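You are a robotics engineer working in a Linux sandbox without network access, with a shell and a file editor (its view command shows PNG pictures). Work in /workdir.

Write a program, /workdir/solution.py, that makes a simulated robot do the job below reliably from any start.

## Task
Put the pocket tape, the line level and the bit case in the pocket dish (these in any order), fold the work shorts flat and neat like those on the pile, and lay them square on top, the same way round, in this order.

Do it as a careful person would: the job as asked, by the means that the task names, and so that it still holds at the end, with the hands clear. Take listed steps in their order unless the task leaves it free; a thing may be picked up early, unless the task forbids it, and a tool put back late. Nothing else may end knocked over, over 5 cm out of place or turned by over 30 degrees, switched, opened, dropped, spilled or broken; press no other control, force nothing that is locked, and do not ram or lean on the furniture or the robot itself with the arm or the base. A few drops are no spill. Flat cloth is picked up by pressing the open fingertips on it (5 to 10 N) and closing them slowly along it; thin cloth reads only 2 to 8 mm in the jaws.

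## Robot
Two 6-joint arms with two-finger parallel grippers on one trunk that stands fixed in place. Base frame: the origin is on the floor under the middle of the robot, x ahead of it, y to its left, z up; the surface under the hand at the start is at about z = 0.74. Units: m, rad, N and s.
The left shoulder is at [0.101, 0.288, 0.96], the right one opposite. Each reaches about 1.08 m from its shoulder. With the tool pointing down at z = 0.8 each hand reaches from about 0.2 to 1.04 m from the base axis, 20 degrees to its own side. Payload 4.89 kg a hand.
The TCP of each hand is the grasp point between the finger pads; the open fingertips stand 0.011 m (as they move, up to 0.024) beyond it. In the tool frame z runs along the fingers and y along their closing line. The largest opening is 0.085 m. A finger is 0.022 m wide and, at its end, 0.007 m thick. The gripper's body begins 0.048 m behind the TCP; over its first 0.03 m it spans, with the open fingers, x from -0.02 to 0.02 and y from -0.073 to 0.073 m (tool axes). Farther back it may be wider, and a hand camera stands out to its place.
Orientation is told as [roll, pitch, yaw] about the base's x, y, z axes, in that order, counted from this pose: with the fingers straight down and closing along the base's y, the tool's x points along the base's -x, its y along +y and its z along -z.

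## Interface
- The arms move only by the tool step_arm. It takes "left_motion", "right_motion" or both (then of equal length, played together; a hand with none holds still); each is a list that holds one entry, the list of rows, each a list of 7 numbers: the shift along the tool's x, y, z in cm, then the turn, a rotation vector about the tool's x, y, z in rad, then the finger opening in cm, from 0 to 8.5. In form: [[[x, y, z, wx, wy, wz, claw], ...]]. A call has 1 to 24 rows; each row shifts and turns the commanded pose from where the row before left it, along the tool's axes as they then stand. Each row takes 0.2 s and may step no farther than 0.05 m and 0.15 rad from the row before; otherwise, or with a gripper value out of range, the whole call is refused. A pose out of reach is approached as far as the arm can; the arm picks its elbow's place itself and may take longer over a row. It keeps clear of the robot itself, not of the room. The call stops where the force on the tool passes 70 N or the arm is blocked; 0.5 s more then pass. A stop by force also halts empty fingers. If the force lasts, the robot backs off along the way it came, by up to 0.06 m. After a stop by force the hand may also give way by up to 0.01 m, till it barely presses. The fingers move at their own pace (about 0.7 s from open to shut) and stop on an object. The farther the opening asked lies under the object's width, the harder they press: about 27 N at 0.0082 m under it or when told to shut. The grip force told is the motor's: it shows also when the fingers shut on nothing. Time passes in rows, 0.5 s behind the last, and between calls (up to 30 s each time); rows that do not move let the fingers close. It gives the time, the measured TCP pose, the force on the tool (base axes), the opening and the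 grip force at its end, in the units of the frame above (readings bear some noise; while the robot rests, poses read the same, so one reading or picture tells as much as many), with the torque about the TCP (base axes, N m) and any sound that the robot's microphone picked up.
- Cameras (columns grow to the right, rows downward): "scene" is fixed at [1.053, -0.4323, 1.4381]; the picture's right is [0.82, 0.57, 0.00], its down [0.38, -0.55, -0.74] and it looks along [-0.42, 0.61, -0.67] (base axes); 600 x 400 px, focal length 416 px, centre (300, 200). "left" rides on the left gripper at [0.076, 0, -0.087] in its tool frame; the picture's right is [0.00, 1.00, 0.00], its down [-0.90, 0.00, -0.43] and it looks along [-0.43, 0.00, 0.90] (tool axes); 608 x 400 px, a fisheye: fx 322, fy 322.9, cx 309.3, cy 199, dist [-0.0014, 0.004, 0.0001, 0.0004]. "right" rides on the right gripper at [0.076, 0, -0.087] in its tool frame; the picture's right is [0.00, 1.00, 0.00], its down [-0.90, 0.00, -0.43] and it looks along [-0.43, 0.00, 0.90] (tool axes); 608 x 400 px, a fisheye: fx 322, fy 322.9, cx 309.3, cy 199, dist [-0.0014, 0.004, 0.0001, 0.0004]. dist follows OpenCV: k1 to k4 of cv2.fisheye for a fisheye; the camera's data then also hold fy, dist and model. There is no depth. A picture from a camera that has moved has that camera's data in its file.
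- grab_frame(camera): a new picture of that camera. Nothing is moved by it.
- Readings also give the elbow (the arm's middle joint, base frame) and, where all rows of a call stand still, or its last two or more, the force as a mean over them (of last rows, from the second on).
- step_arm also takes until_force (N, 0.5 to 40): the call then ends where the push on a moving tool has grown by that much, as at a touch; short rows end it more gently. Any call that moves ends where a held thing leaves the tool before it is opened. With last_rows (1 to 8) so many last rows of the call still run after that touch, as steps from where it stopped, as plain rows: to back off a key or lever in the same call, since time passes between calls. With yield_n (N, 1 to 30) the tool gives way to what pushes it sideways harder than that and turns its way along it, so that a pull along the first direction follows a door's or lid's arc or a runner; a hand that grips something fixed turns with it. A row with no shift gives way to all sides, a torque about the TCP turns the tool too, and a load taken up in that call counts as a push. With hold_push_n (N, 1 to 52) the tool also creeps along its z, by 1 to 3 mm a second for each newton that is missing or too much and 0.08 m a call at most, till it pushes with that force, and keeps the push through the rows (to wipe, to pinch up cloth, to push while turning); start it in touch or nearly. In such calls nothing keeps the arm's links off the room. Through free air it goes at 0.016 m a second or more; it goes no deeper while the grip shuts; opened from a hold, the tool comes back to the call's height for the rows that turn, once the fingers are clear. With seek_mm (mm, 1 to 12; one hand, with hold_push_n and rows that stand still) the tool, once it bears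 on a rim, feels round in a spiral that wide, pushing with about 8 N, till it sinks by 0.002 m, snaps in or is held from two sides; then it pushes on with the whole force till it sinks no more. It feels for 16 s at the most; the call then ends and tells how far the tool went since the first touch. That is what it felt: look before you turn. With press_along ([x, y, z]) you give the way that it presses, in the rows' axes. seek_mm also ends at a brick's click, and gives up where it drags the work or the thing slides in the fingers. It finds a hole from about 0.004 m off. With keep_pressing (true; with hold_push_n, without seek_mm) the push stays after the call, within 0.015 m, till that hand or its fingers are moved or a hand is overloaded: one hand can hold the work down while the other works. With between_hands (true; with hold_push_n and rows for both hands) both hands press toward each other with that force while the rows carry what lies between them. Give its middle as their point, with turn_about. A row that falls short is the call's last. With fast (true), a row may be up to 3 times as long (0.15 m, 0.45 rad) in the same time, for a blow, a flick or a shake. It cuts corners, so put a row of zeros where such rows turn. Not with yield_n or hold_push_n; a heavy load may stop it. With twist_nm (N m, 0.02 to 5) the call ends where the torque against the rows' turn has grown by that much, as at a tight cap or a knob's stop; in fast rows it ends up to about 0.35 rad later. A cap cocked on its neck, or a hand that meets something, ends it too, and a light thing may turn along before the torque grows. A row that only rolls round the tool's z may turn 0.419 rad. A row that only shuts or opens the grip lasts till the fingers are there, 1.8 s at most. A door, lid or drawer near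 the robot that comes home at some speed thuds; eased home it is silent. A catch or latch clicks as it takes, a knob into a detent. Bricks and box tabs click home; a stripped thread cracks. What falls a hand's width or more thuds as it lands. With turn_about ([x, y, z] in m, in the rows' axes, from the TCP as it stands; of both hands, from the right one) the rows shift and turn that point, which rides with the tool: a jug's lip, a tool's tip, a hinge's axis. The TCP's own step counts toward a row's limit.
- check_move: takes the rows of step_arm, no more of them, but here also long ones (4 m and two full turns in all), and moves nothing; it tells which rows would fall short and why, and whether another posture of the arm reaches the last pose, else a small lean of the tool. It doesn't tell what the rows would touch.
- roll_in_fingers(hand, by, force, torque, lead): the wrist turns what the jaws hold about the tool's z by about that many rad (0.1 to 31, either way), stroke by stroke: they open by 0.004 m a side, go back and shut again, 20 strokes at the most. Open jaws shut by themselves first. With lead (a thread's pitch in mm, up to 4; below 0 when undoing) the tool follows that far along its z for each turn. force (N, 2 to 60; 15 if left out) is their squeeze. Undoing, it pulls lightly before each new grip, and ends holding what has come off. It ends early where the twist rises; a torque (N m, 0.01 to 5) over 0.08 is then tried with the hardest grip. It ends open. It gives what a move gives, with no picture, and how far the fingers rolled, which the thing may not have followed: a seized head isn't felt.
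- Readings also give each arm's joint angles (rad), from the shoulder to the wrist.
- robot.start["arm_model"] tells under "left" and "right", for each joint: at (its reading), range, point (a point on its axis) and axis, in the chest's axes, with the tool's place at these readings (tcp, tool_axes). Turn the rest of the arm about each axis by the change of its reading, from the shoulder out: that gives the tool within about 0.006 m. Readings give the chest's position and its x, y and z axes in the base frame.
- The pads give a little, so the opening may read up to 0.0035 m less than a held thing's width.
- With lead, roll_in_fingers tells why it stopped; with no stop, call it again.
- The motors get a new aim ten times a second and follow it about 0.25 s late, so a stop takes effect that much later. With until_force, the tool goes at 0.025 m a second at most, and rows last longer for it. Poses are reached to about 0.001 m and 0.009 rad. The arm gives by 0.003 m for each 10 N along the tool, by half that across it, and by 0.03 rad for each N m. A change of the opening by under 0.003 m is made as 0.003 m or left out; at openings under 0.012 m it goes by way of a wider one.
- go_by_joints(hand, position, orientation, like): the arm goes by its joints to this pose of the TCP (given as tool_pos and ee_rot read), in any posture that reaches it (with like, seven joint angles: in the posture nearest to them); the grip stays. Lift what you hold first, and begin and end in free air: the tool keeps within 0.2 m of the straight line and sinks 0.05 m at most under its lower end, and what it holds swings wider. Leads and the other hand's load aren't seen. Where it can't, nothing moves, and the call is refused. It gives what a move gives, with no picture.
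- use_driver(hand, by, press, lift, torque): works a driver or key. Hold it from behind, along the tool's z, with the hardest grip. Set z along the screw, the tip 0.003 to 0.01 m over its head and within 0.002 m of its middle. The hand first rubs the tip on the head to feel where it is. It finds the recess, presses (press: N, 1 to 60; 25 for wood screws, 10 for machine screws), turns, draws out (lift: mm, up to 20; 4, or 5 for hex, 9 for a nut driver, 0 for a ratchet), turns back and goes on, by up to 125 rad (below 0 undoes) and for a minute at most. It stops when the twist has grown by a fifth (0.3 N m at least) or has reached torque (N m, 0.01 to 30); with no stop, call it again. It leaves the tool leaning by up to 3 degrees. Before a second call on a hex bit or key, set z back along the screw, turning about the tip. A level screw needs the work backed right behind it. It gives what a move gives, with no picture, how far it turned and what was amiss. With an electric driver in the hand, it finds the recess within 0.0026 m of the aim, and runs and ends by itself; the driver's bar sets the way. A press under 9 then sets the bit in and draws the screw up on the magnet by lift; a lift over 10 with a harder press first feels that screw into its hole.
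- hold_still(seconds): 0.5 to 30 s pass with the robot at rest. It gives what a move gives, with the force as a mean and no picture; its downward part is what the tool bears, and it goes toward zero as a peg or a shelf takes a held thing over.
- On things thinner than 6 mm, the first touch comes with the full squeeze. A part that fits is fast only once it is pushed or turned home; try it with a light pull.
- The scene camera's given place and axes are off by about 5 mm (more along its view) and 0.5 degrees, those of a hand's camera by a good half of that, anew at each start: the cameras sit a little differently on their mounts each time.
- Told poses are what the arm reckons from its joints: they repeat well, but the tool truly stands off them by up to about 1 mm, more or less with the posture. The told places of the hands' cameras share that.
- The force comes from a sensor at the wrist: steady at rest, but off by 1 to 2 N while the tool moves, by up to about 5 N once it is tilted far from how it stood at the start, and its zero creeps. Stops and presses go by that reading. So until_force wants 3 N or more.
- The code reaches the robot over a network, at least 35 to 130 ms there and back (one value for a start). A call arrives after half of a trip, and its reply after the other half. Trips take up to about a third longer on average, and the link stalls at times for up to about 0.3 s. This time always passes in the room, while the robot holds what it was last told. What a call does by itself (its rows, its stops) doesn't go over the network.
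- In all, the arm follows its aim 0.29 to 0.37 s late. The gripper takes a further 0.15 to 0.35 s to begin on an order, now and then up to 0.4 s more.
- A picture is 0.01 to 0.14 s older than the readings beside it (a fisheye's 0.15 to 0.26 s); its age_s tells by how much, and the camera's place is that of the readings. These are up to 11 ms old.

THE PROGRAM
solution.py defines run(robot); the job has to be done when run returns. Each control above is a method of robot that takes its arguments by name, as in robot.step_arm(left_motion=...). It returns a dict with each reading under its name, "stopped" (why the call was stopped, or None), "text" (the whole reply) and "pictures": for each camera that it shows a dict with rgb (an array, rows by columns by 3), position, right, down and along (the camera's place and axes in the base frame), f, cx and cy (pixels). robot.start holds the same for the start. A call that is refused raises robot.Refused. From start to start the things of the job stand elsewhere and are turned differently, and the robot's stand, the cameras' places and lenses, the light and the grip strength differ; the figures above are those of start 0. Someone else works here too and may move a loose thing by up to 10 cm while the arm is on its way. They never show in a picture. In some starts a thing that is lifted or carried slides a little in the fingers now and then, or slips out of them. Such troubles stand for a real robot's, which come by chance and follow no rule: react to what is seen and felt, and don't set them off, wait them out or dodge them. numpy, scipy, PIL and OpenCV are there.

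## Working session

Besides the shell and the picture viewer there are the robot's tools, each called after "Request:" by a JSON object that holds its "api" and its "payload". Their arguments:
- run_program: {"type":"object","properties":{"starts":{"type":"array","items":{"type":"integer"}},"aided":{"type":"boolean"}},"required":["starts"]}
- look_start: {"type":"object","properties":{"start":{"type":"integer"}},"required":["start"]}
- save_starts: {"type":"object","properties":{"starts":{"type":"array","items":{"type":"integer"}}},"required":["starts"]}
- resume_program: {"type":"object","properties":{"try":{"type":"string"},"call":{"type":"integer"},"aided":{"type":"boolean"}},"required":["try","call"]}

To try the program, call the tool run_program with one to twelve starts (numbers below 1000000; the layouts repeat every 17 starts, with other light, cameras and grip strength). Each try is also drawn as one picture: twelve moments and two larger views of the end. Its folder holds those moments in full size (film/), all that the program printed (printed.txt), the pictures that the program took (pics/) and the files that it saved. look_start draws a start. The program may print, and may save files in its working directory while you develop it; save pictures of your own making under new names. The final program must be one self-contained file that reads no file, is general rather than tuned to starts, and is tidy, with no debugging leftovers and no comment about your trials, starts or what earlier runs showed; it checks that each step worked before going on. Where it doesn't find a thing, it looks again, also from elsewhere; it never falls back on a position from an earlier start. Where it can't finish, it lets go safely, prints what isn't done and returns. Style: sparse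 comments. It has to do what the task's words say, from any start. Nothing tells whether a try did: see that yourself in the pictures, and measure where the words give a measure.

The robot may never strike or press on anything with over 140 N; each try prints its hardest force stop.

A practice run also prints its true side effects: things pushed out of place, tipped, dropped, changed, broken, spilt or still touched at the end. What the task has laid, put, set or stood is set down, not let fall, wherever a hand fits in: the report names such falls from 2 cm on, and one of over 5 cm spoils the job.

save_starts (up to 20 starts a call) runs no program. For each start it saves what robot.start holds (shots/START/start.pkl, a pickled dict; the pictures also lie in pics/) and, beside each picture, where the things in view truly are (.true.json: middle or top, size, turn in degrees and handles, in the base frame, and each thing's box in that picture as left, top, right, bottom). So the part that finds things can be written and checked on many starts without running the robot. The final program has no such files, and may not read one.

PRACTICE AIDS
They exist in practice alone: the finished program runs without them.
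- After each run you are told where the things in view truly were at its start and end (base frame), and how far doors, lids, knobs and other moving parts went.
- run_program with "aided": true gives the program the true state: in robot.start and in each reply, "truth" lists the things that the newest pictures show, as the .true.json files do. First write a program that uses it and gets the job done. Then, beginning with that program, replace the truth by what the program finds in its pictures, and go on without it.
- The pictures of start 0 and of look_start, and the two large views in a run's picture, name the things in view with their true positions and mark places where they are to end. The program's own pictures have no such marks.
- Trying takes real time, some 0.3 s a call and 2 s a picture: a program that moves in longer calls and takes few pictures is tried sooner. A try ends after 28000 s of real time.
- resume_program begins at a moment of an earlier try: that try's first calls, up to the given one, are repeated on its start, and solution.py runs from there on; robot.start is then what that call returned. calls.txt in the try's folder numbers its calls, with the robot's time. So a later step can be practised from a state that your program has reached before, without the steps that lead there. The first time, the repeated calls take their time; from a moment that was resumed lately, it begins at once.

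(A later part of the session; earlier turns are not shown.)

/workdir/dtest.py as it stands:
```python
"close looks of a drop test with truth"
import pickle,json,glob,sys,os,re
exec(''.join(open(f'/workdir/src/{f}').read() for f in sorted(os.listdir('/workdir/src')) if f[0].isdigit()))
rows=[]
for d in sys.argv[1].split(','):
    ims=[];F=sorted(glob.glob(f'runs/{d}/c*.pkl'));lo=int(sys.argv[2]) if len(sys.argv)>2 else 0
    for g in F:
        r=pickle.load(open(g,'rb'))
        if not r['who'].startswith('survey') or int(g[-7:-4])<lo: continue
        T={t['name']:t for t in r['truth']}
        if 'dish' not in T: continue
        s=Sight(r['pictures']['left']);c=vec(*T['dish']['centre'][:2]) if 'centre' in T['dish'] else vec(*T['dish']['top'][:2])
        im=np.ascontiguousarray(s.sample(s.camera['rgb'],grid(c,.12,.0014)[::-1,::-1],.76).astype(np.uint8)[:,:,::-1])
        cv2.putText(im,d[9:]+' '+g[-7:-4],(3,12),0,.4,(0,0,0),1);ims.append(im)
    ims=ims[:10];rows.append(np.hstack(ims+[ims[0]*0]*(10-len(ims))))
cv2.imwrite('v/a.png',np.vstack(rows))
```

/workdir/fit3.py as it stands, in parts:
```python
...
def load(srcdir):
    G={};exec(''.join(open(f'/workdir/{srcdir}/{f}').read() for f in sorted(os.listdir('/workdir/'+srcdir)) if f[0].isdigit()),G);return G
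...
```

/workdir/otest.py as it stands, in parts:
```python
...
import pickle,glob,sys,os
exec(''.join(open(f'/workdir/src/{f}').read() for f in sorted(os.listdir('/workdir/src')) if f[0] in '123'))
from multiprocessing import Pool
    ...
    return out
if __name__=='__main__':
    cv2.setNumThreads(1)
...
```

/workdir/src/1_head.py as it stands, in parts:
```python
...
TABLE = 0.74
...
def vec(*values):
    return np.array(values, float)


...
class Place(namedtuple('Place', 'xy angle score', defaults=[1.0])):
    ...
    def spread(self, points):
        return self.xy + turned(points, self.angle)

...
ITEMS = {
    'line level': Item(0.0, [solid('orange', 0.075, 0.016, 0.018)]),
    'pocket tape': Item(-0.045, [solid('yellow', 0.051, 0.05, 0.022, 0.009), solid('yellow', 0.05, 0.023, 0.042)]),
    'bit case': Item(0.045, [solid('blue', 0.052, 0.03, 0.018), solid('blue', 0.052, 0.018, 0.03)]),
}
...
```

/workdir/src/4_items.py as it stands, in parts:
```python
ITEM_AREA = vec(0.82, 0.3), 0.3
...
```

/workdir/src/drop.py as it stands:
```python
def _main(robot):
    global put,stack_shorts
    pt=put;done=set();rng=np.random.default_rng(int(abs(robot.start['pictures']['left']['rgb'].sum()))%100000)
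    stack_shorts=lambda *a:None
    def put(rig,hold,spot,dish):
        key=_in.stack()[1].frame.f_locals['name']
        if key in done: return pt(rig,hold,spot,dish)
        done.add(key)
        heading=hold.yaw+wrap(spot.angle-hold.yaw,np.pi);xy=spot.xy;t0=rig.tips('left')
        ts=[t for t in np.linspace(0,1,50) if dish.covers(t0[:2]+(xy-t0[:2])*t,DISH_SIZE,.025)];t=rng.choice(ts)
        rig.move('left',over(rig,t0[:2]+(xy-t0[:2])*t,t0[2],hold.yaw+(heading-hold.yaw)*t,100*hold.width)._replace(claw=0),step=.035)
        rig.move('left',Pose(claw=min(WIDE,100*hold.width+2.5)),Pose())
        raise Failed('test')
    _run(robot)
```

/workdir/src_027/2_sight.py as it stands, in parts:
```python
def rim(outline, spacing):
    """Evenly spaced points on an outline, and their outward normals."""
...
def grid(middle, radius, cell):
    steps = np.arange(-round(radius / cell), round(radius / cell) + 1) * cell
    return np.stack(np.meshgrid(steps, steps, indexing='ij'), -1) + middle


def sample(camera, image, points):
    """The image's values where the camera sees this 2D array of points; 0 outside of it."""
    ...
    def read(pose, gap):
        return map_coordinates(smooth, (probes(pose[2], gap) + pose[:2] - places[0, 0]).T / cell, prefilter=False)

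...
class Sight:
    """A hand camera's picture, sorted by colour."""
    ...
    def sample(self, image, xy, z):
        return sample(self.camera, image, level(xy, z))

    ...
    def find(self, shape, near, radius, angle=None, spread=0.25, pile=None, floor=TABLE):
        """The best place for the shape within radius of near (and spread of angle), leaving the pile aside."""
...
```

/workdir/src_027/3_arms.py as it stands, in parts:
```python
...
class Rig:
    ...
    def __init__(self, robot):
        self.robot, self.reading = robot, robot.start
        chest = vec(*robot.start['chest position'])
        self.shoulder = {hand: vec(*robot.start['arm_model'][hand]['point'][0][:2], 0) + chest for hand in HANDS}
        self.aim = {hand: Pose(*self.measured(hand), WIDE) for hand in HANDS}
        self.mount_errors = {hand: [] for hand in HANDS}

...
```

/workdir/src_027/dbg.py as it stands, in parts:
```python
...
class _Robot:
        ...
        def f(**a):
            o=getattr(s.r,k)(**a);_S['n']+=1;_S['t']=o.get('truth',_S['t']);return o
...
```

```bash
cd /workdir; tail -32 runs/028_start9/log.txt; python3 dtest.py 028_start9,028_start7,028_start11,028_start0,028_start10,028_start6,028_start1
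```

```text
29 look left pick<fill_dish<_main
    find yellow [0.8356 0.184 ] -1.56 0.86
30 51.2 pick l[0.836, 0.184, 0.821] F0.4 op71.9 
31 54.4 pick l[0.836, 0.184, 0.764] F-0.3 op71.9 
32 56.9 pick l[0.836, 0.184, 0.764] F-0.2 op49.9 
33 58.1 pick l[0.835, 0.184, 0.812] F-1.2 op49.9 
34 59.9 put l[0.921, 0.234, 0.812] F-1.0 op49.9 
35 look left put<put<fill_dish<_main
    find DISH [0.9584 0.2349] 0.049 0.57
36 63.0 put l[0.922, 0.235, 0.768] F1.1 op49.9 stopped in row 10 (left hand): the force on the tool changed by as much as was asked; the commanded pose now lies on the row's line, as far along as the tool got
37 64.4 set_free l[0.922, 0.235, 0.768] F-0.1 op62.0 
38 65.7 set_free l[0.921, 0.234, 0.844] F0.2 op62.0 
39 68.1 survey l[0.779, 0.3, 1.1] F-0.4 op85.1 
40 look left survey<fill_dish<_main
    find DISH [0.9572 0.2352] 0.025 1.0
    find orange [0.8952 0.2499] -1.477 0.75
    find yellow [0.9232 0.2321] -1.435 0.52
    find yellow [0.9198 0.4611] -0.019 0.81
    find blue [0.6418 0.1726] -0.431 0.99
    find blue [0.6437 0.1767] -0.451 0.91
41 71.8 pick l[0.92, 0.459, 0.836] F0.2 op85.1 
42 look left pick<fill_dish<_main
    find yellow [0.9027 0.4861] -0.046 0.62
43 73.9 pick l[0.903, 0.48, 0.824] F0.3 op45.1 
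44 77.3 pick l[0.903, 0.479, 0.769] F0.6 op45.1 
45 79.1 pick l[0.902, 0.479, 0.766] F1.1 op0.0 
46 80.5 set_free l[0.902, 0.479, 0.766] F1.1 op12.1 
47 81.8 set_free l[0.902, 0.48, 0.834] F0.9 op12.1 stopped in row 2 (left hand): the arm was blocked (forearm on something outside); the commanded pose is now the measured one
48 83.2 set_free l[0.902, 0.48, 0.832] F0.6 op24.0 
49 84.3 set_free l[0.902, 0.48, 0.848] F0.6 op24.0 
50 85.3 set_free r[0.78, -0.669, 1.1] F-0.2 op85.1 
51 86.4 set_free r[0.78, -0.669, 1.1] F-0.1 op85.1 
```

View /workdir/v/a.png

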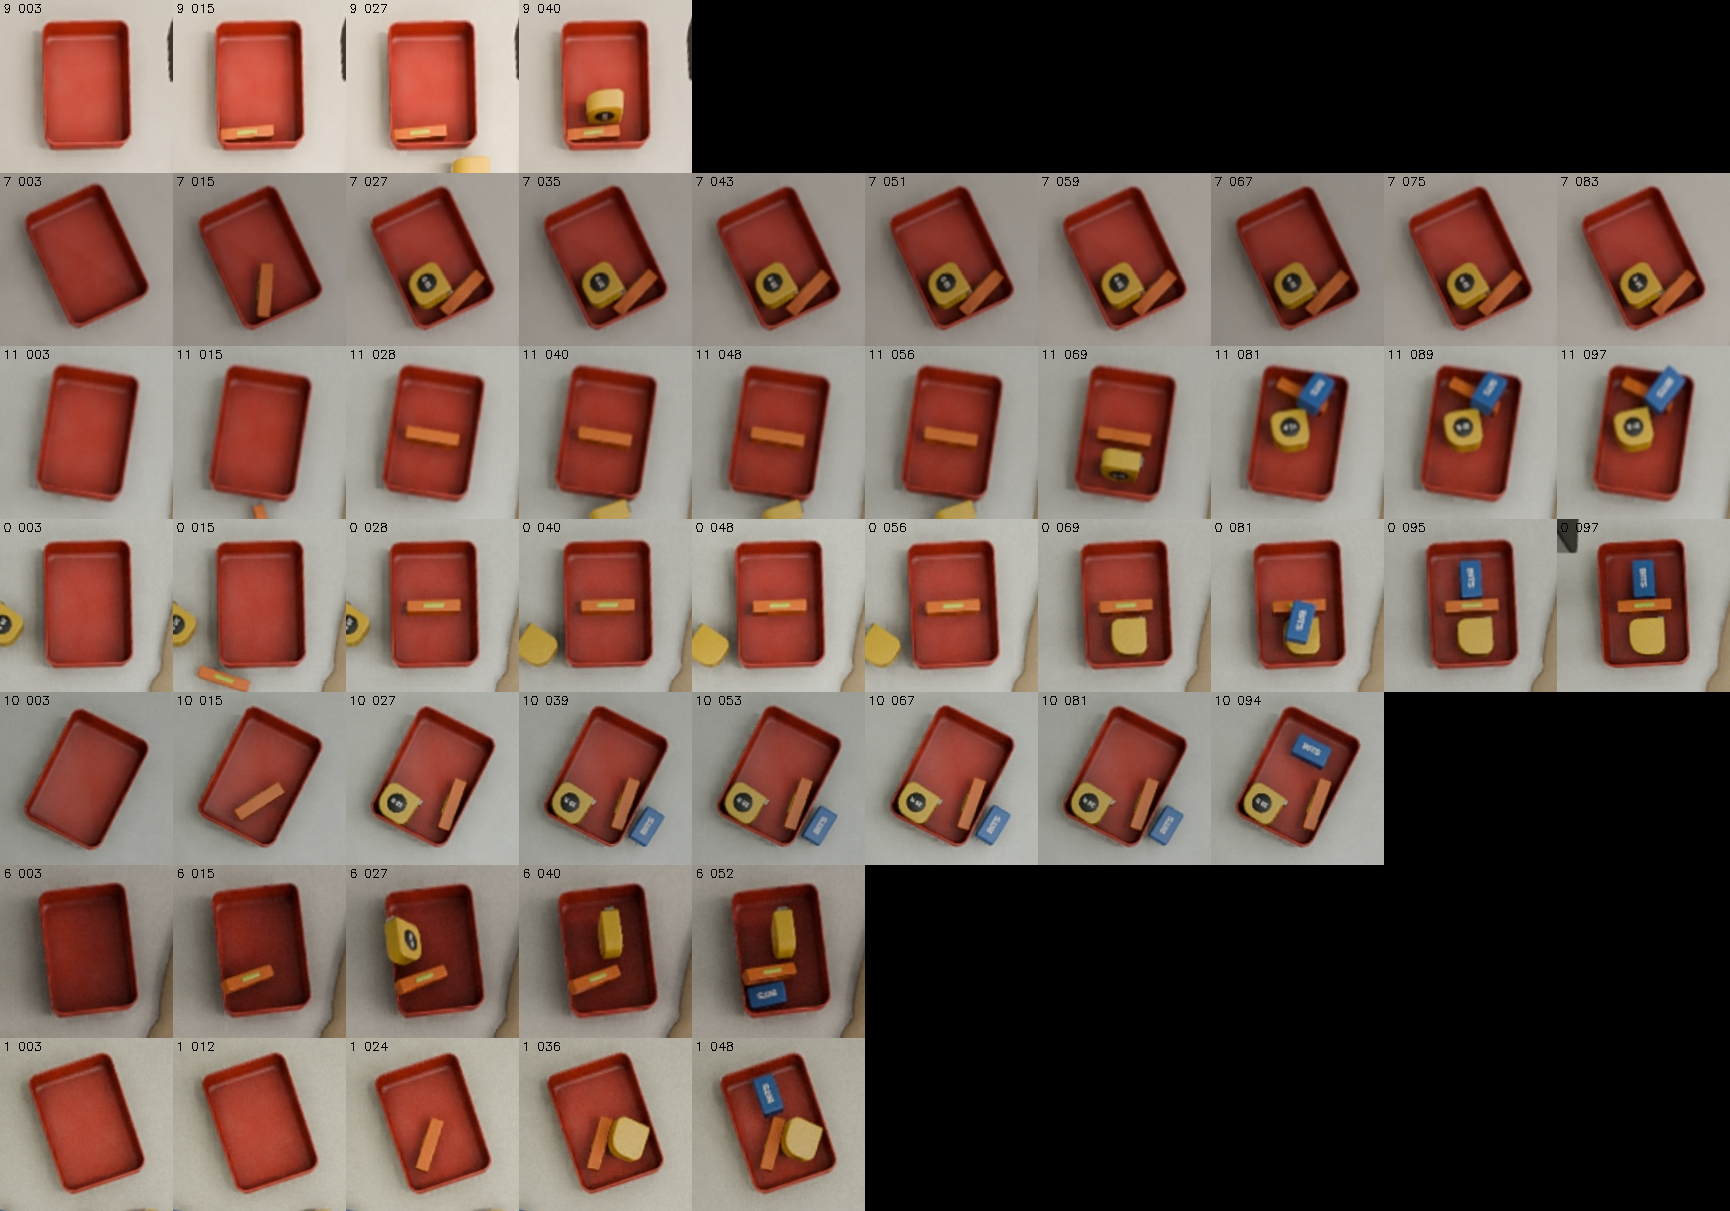

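View /workdir/runs/028_start9/film.png

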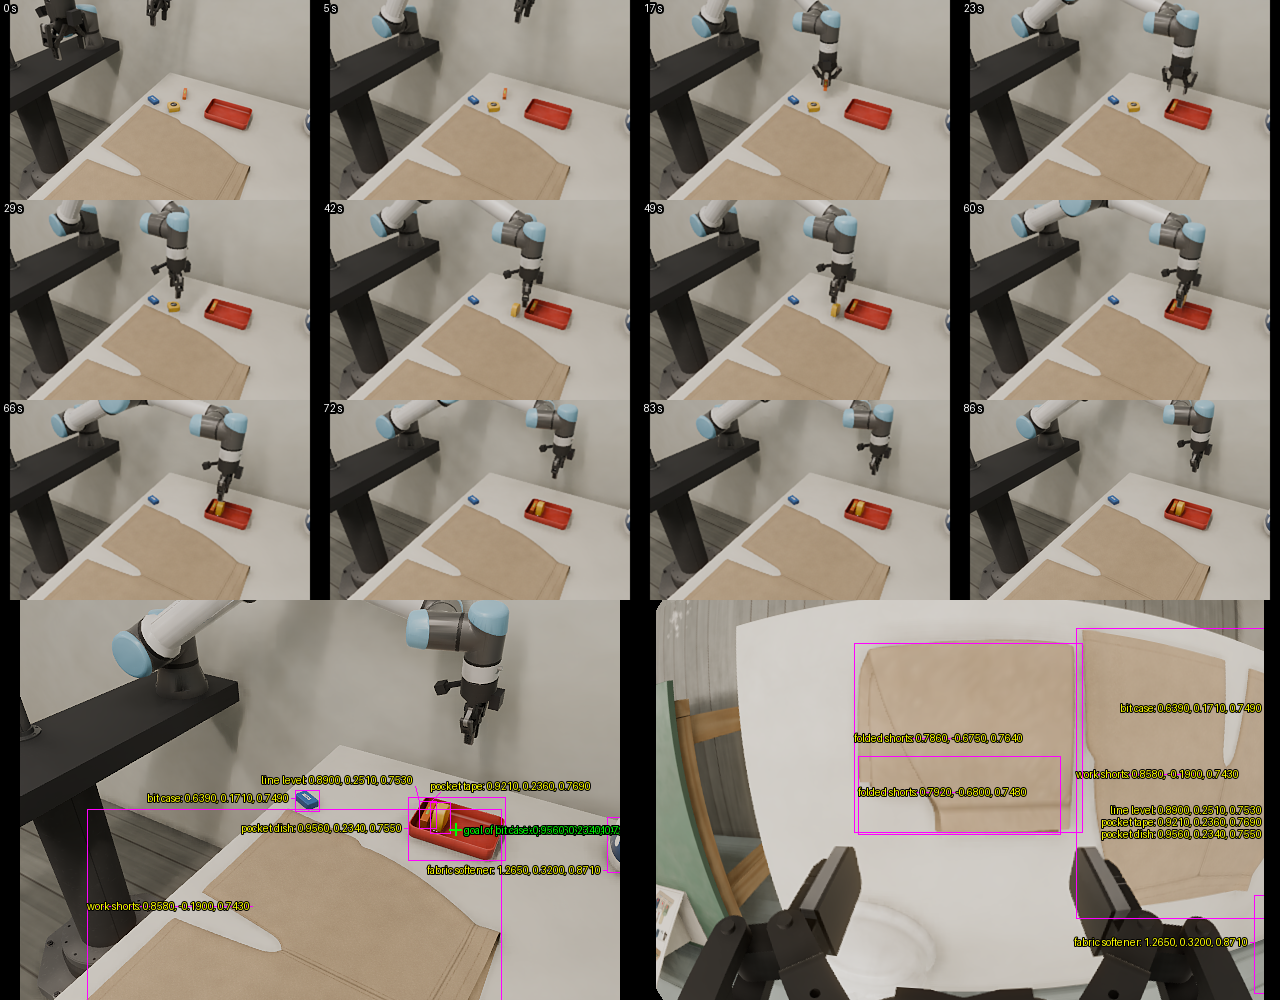

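```bash
cd /workdir && sed -n '/^27 look/,/^36 /p' runs/028_start7/log.txt; sed -n '/^81 look/,/^90 /p' runs/028_start11/log.txt; sed -n '/^39 look/,/^53 /p' runs/028_start10/log.txt;  sed -n '/^40 look/,/^48 /p' runs/028_start11/log.txt; sed -n '/^40 look/,/^48 /p' runs/028_start0/log.txt; sed -n '/^3 look/,/^12 /p' runs/028_start1/log.txt
cat > fptest.py <<'E'
"true and false matches of the item shapes, with their colour"
import pickle,glob,sys,os
exec(''.join(open(f'/workdir/src/{f}').read() for f in sorted(os.listdir('/workdir/src')) if f[0] in '1234'))
from multiprocessing import Pool
def one(g):
    r=pickle.load(open(g,'rb'))
    cam=r['pictures']['left'];s=Sight(cam);out=[]
    rgb=cv2.GaussianBlur(cam['rgb'].astype(np.float32),(0,0),.8)+1
    below=s.sample(rgb,grid(vec(*cam['position'][:2])+(.15,0),.35,.01),TABLE).reshape(-1,3);l=below.min(1)
    white=np.median(below[l>=np.percentile(l[l>0],85)],0);val=(rgb/white).max(2)
    def col(p,sh):
        P=p.spread(rim(sh.outline*.75,.003)[0])[None]
        return [float(np.round(np.median(s.sample(im,P,TABLE+sh.heights[1]*.8)),2)) for im in (s.hue,s.saturation,val)]
    for n,it in ITEMS.items():
        P=[(s.find(sh,*ITEM_AREA),sh) for sh in it.shapes];p,sh=max(P,key=lambda x:x[0].score)
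        out.append((g[5:-4],n,'true',round(p.score,2),p.xy.round(2),col(p,sh)))
        ray=vec(*p.xy,TABLE+.012)-cam['position'];x,y=ray@cam['right'],ray@cam['down'];rr=np.hypot(x,y);t=np.arctan2(rr,ray@cam['along'])
        m=np.zeros(s.hue.shape,np.uint8);cv2.circle(m,(int(cam['cx']+cam['f']*t*x/rr),int(cam['cy']+cam['f']*t*y/rr)),38,1,-1)
        keep=s.saturation.copy();s.saturation[m>0]=0
        for k,sh in enumerate(it.shapes):
            p=s.find(sh,*ITEM_AREA);out.append((g[5:-4],n,f'false{k}',round(p.score,2),p.xy.round(2),col(p,sh)))
        s.saturation=keep
    return out
if __name__=='__main__':
    cv2.setNumThreads(1)
    F=[sorted(glob.glob(d+'/c*.pkl'))[0] for run in sys.argv[1].split(',') for d in sorted(glob.glob(f'runs/{run}_start*'))]
    R=sum(Pool(2).map(one,F),[])
    for n in ITEMS:
        T=[r for r in R if r[1]==n and r[2]=='true'];print(n,len(T),'score',min(r[3] for r in T),'\n',np.percentile([r[5] for r in T],[0,5,50,95,100],axis=0).round(2).T)
        for r in sorted([r for r in R if r[1]==n and r[2]!='true'],key=lambda r:-r[3])[:14]: print('   ',r[0],*r[2:])
E
python3 fptest.py 012,013,016,026,028
```

```text
27 look left survey<fill_dish<_main
    find DISH [0.893  0.2538] 0.437 1.0
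    find orange [0.8477 0.2088] -0.76 0.79
    find yellow [0.857  0.2574] 0.548 1.0
    find yellow [0.8568 0.2519] 0.589 0.66
    find blue [0.6207 0.1636] 1.21 1.0
    find blue [0.6224 0.1658] -1.601 0.64
28 46.8 pick l[0.856, 0.257, 0.836] F-0.2 op85.1 
29 look left pick<fill_dish<_main
    find yellow [0.8553 0.2602] 0.533 0.96
    find yellow [0.8535 0.2595] 0.528 0.88
    find yellow [0.8519 0.259 ] 0.533 0.8
    find yellow [0.8502 0.2599] 0.548 0.61
    find yellow [0.8483 0.2601] 0.552 0.48
    find yellow [0.8466 0.2599] 0.549 0.43
    find yellow [0.8451 0.2597] 0.546 0.4
30 48.9 pick l[0.855, 0.261, 0.803] F0.7 op72.5 
31 50.9 pick l[0.856, 0.261, 0.785] F1.5 op72.5 stopped in row 7 (left hand): the force on the tool changed by as much as was asked; the commanded pose now lies on the row's line, as far along as the tool got
32 52.3 set_free l[0.855, 0.261, 0.784] F0.6 op84.4 
33 53.4 set_free l[0.855, 0.261, 0.836] F0.4 op84.4 
34 55.6 survey l[0.779, 0.3, 1.1] F-0.3 op84.4 
35 look left survey<fill_dish<_main
    find DISH [0.894  0.2538] 0.436 1.0
    find orange [0.8486 0.2087] -0.759 0.76
    find yellow [0.8577 0.2575] 0.54 1.0
    find yellow [0.8574 0.2519] 0.597 0.67
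    find blue [0.6212 0.1635] 1.215 1.0
    find blue [0.6229 0.1659] -1.593 0.65
36 58.9 pick l[0.857, 0.257, 0.836] F0.6 op84.4 
81 look left survey<fill_dish<_main
    find DISH [0.9409 0.2663] -0.154 0.92
    find orange [0.9992 0.2579] 1.073 0.42
    find yellow [0.9497 0.2756] -1.399 0.94
    find yellow [0.9493 0.2778] -1.362 0.72
    find blue [1.0034 0.2405] -0.604 0.9
    find blue [0.9969 0.2474] -0.62 0.45
82 135.4 pick l[0.95, 0.276, 0.835] F-1.1 op84.7 
83 look left pick<fill_dish<_main
    find yellow [0.949  0.2772] -1.416 0.97
    find yellow [0.9463 0.2769] -1.407 0.92
    find yellow [0.9432 0.2768] -1.404 0.85
    find yellow [0.9389 0.2772] -1.413 0.68
    find yellow [0.9351 0.278 ] -1.404 0.5
    find yellow [0.9317 0.2783] -1.411 0.43
    find yellow [0.9284 0.2787] -1.424 0.39
84 137.4 pick l[0.949, 0.278, 0.803] F0.5 op61.2 
85 138.6 pick l[0.95, 0.277, 0.803] F0.9 op61.2 stopped in row 3 (left hand): the force on the tool changed by as much as was asked; the commanded pose now lies on the row's line, as far along as the tool got
86 139.9 set_free l[0.949, 0.278, 0.802] F-0.8 op73.1 
87 140.9 set_free l[0.949, 0.278, 0.84] F-1.1 op72.8 
88 143.3 survey l[0.779, 0.301, 1.099] F-0.6 op85.1 
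89 look left survey<fill_dish<_main
    find DISH [0.9416 0.266 ] -0.156 0.86
    find orange [1.0214 0.298 ] 1.058 0.43
    find yellow [0.9498 0.2754] -1.39 0.93
    find yellow [0.9388 0.2783] 1.109 0.62
    find blue [1.0039 0.2405] -0.571 0.93
    find blue [0.9969 0.2477] -0.595 0.44
90 146.7 pick l[0.949, 0.276, 0.836] F0.1 op85.1 
39 look left survey<fill_dish<_main
    find DISH [0.8491 0.2609] -0.465 1.0
    find orange [0.813 0.232] -0.352 0.96
    find yellow [0.8153 0.3092] 1.041 0.97
    find yellow [0.8181 0.3062] 1.032 0.65
    find blue [0.7819 0.2018] -0.554 1.0
    find blue [0.7835 0.2076] -0.524 0.64
40 68.7 pick l[0.782, 0.201, 0.836] F0.0 op85.2 
41 look left pick<fill_dish<_main
    find blue [0.781  0.2019] -0.551 1.0
42 70.4 pick l[0.781, 0.201, 0.797] F0.2 op74.0 
43 72.6 pick l[0.781, 0.201, 0.764] F0.4 op74.0 
44 74.8 pick l[0.781, 0.201, 0.764] F0.5 op52.0 
45 76.0 pick l[0.78, 0.202, 0.811] F-0.7 op52.0 
46 79.6 put l[0.889, 0.241, 0.811] F-0.1 op52.0 
47 look left put<put<fill_dish<_main
    find DISH [0.8552 0.2569] -0.439 0.39
48 83.0 put l[0.781, 0.202, 0.812] F-0.1 op52.0 
49 86.1 set_free l[0.781, 0.202, 0.764] F0.2 op52.0 stopped in row 10 (left hand): the force on the tool changed by as much as was asked; the commanded pose now lies on the row's line, as far along as the tool got
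50 87.5 set_free l[0.781, 0.202, 0.764] F0.1 op64.0 
51 88.7 set_free l[0.781, 0.202, 0.843] F0.1 op64.0 
52 91.2 survey l[0.78, 0.3, 1.1] F0.1 op85.2 
53 look left survey<fill_dish<_main
40 look left survey<fill_dish<_main
    find DISH [0.9397 0.2663] -0.162 0.99
    find orange [0.9388 0.2662] 1.401 1.0
    find yellow [0.8263 0.2603] 1.134 0.55
    find yellow [0.8239 0.2613] -1.262 1.0
    find blue [0.647  0.2945] 0.916 1.0
    find blue [0.6524 0.2917] 0.923 0.64
41 67.3 pick l[0.823, 0.261, 0.836] F0.2 op85.1 
42 look left pick<fill_dish<_main
    find yellow [0.8263 0.2621] -1.25 0.9
43 69.2 pick l[0.826, 0.262, 0.82] F0.0 op72.1 
44 71.8 pick l[0.826, 0.262, 0.785] F0.9 op72.4 stopped in row 10 (left hand): the force on the tool changed by as much as was asked; the commanded pose now lies on the row's line, as far along as the tool got
45 73.2 set_free l[0.826, 0.262, 0.785] F-0.5 op84.3 
46 74.4 set_free l[0.825, 0.262, 0.836] F-1.6 op84.3 
47 76.5 survey l[0.78, 0.3, 1.1] F-1.0 op84.3 
48 look left survey<fill_dish<_main
40 look left survey<fill_dish<_main
    find DISH [0.899  0.2522] 0.02 1.0
    find orange [0.8999 0.2501] -1.544 1.0
    find yellow [0.8422 0.3507] 0.973 1.0
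    find yellow [0.8457 0.343 ] 1.047 0.69
    find blue [0.6713 0.2375] -1.01 1.0
    find blue [0.6758 0.2413] -1.006 0.64
41 65.7 pick l[0.842, 0.351, 0.836] F-0.3 op85.1 
42 look left pick<fill_dish<_main
    find yellow [0.8421 0.3542] 0.983 1.0
43 67.3 pick l[0.842, 0.354, 0.8] F0.6 op73.3 
44 69.2 pick l[0.843, 0.354, 0.783] F-0.2 op73.3 stopped in row 6 (left hand): the force on the tool changed by as much as was asked; the commanded pose now lies on the row's line, as far along as the tool got
45 70.5 set_free l[0.843, 0.354, 0.783] F-0.8 op85.1 
46 71.6 set_free l[0.843, 0.354, 0.836] F-0.9 op85.1 
47 73.8 survey l[0.779, 0.3, 1.1] F-0.9 op85.1 
48 look left survey<fill_dish<_main
3 look left survey<fill_dish<_main
    find DISH [0.8687 0.3035] 0.319 1.0
    find orange [0.7106 0.3026] -0.527 1.0
    find yellow [0.7235 0.2205] 0.15 1.0
    find yellow [0.8622 0.5072] -0.01 0.79
    find blue [0.7362 0.4338] 1.375 1.0
    find blue [0.7414 0.4305] 1.376 0.64
4 8.3 pick l[0.711, 0.302, 0.836] F-0.6 op85.3 
5 look left pick<fill_dish<_main
    find orange [0.7096 0.3039] -0.526 1.0
6 10.4 pick l[0.71, 0.304, 0.8] F-0.5 op37.7 
7 12.4 pick l[0.71, 0.304, 0.767] F-0.5 op37.7 
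8 14.1 pick l[0.71, 0.304, 0.767] F-0.5 op0.0 
9 15.3 set_free l[0.71, 0.304, 0.767] F-0.2 op12.0 
10 16.4 set_free l[0.71, 0.304, 0.849] F-1.0 op12.0 
11 18.5 survey l[0.78, 0.3, 1.1] F-0.7 op85.3 
12 look left survey<fill_dish<_main
line level 48 score 1.0 
 [[19.56 20.22 21.75 24.48 25.32]
 [ 0.42  0.46  0.62  0.74  0.81]
 [ 0.91  0.96  1.01  1.05  1.06]]
    012_start17/c003 false0 0.48 [0.99 0.1 ] [39.47999954223633, 0.09000000357627869, 0.23000000417232513]
    026_start44/c003 false0 0.48 [1.05 0.45] [70.61000061035156, 0.07000000029802322, 0.3199999928474426]
    012_start18/c003 false0 0.47 [0.99 0.12] [36.41999816894531, 0.11999999731779099, 0.25999999046325684]
    012_start20/c003 false0 0.47 [0.99 0.1 ] [37.2599983215332, 0.10000000149011612, 0.25]
    012_start22/c003 false0 0.47 [1.06 0.45] [81.9800033569336, 0.05999999865889549, 0.3100000023841858]
    012_start27/c003 false0 0.47 [0.99 0.09] [38.119998931884766, 0.10999999940395355, 0.23000000417232513]
    012_start30/c003 false0 0.47 [0.99 0.1 ] [43.75, 0.10000000149011612, 0.23000000417232513]
    012_start31/c003 false0 0.47 [0.99 0.46] [30.65999984741211, 0.12999999523162842, 0.30000001192092896]
    012_start33/c003 false0 0.47 [1.01 0.11] [35.560001373291016, 0.10999999940395355, 0.27000001072883606]
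    013_start2/c003 false0 0.47 [0.99 0.14] [33.279998779296875, 0.20000000298023224, 0.3100000023841858]
    013_start3/c003 false0 0.47 [0.99 0.11] [33.38999938964844, 0.10999999940395355, 0.27000001072883606]
    013_start31/c003 false0 0.47 [0.99 0.46] [29.989999771118164, 0.11999999731779099, 0.28999999165534973]
    013_start33/c003 false0 0.47 [1.   0.11] [35.61000061035156, 0.10000000149011612, 0.2800000011920929]
    013_start7/c003 false0 0.47 [1.   0.12] [36.08000183105469, 0.10000000149011612, 0.25999999046325684]
pocket tape 48 score 0.97 
 [[38.44 39.37 42.46 45.33 46.38]
 [ 0.26  0.29  0.53  0.77  0.81]
 [ 0.96  0.98  1.06  1.1   1.11]]
    026_start37/c003 false1 0.88 [0.83 0.51] [40.220001220703125, 0.20999999344348907, 0.4399999976158142]
    012_start21/c003 false1 0.86 [0.91 0.45] [39.61000061035156, 0.20000000298023224, 0.4399999976158142]
    026_start39/c003 false1 0.85 [0.86 0.46] [38.79999923706055, 0.1899999976158142, 0.49000000953674316]
    016_start31/c003 false1 0.84 [0.91 0.46] [37.02000045776367, 0.20000000298023224, 0.46000000834465027]
    028_start4/c003 false1 0.84 [0.89 0.46] [36.380001068115234, 0.20000000298023224, 0.4300000071525574]
    026_start44/c003 false1 0.83 [0.91 0.46] [40.150001525878906, 0.1899999976158142, 0.44999998807907104]
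    028_start2/c003 false1 0.8 [0.96 0.47] [36.290000915527344, 0.3199999928474426, 0.44999998807907104]
    028_start9/c003 false1 0.8 [0.92 0.46] [36.97999954223633, 0.20000000298023224, 0.5199999809265137]
    026_start45/c003 false1 0.79 [0.92 0.51] [39.720001220703125, 0.2199999988079071, 0.4099999964237213]
    028_start1/c003 false1 0.79 [0.86 0.51] [40.65999984741211, 0.20000000298023224, 0.47999998927116394]
    012_start32/c003 false1 0.78 [0.84 0.46] [36.959999084472656, 0.20000000298023224, 0.4099999964237213]
    016_start4/c003 false1 0.76 [0.88 0.46] [36.33000183105469, 0.20000000298023224, 0.4300000071525574]
    013_start31/c003 false1 0.75 [0.79 0.06] [33.81999969482422, 0.30000001192092896, 0.800000011920929]
    026_start48/c003 false1 0.74 [0.97 0.46] [41.220001220703125, 0.20000000298023224, 0.4099999964237213]
bit case 48 score 0.99 
 [[-147.8  -147.37 -145.46 -143.52 -143.25]
 [   0.36    0.4     0.56    0.69    0.7 ]
 [   0.76    0.8     0.89    0.95    0.96]]
    012_start17/c003 false0 0.47 [0.98 0.1 ] [36.959999084472656, 0.09000000357627869, 0.23999999463558197]
    012_start17/c003 false1 0.47 [0.98 0.1 ] [38.0, 0.11999999731779099, 0.2199999988079071]
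    012_start18/c003 false1 0.47 [0.97 0.49] [34.900001525878906, 0.12999999523162842, 0.28999999165534973]
    012_start20/c003 false1 0.47 [0.98 0.48] [36.22999954223633, 0.11999999731779099, 0.30000001192092896]
    012_start31/c003 false1 0.47 [0.98 0.46] [28.809999465942383, 0.15000000596046448, 0.28999999165534973]
    013_start31/c003 false1 0.47 [0.97 0.46] [28.5, 0.12999999523162842, 0.28999999165534973]
    013_start33/c003 false0 0.47 [1.02 0.51] [45.31999969482422, 0.05000000074505806, 0.3100000023841858]
    016_start11/c003 false1 0.47 [0.99 0.11] [34.060001373291016, 0.12999999523162842, 0.25]
    016_start2/c003 false1 0.47 [0.97 0.14] [33.63999938964844, 0.20999999344348907, 0.3100000023841858]
    016_start31/c003 false1 0.47 [0.98 0.46] [27.260000228881836, 0.11999999731779099, 0.28999999165534973]
    016_start33/c003 false1 0.47 [1.01 0.51] [49.59000015258789, 0.05000000074505806, 0.3100000023841858]
    026_start40/c003 false1 0.47 [0.98 0.11] [33.25, 0.05000000074505806, 0.23999999463558197]
    026_start42/c003 false1 0.47 [0.99 0.48] [41.709999084472656, 0.10999999940395355, 0.2800000011920929]
    026_start44/c003 false1 0.47 [1.04 0.45] [77.52999877929688, 0.09000000357627869, 0.3199999928474426]
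```

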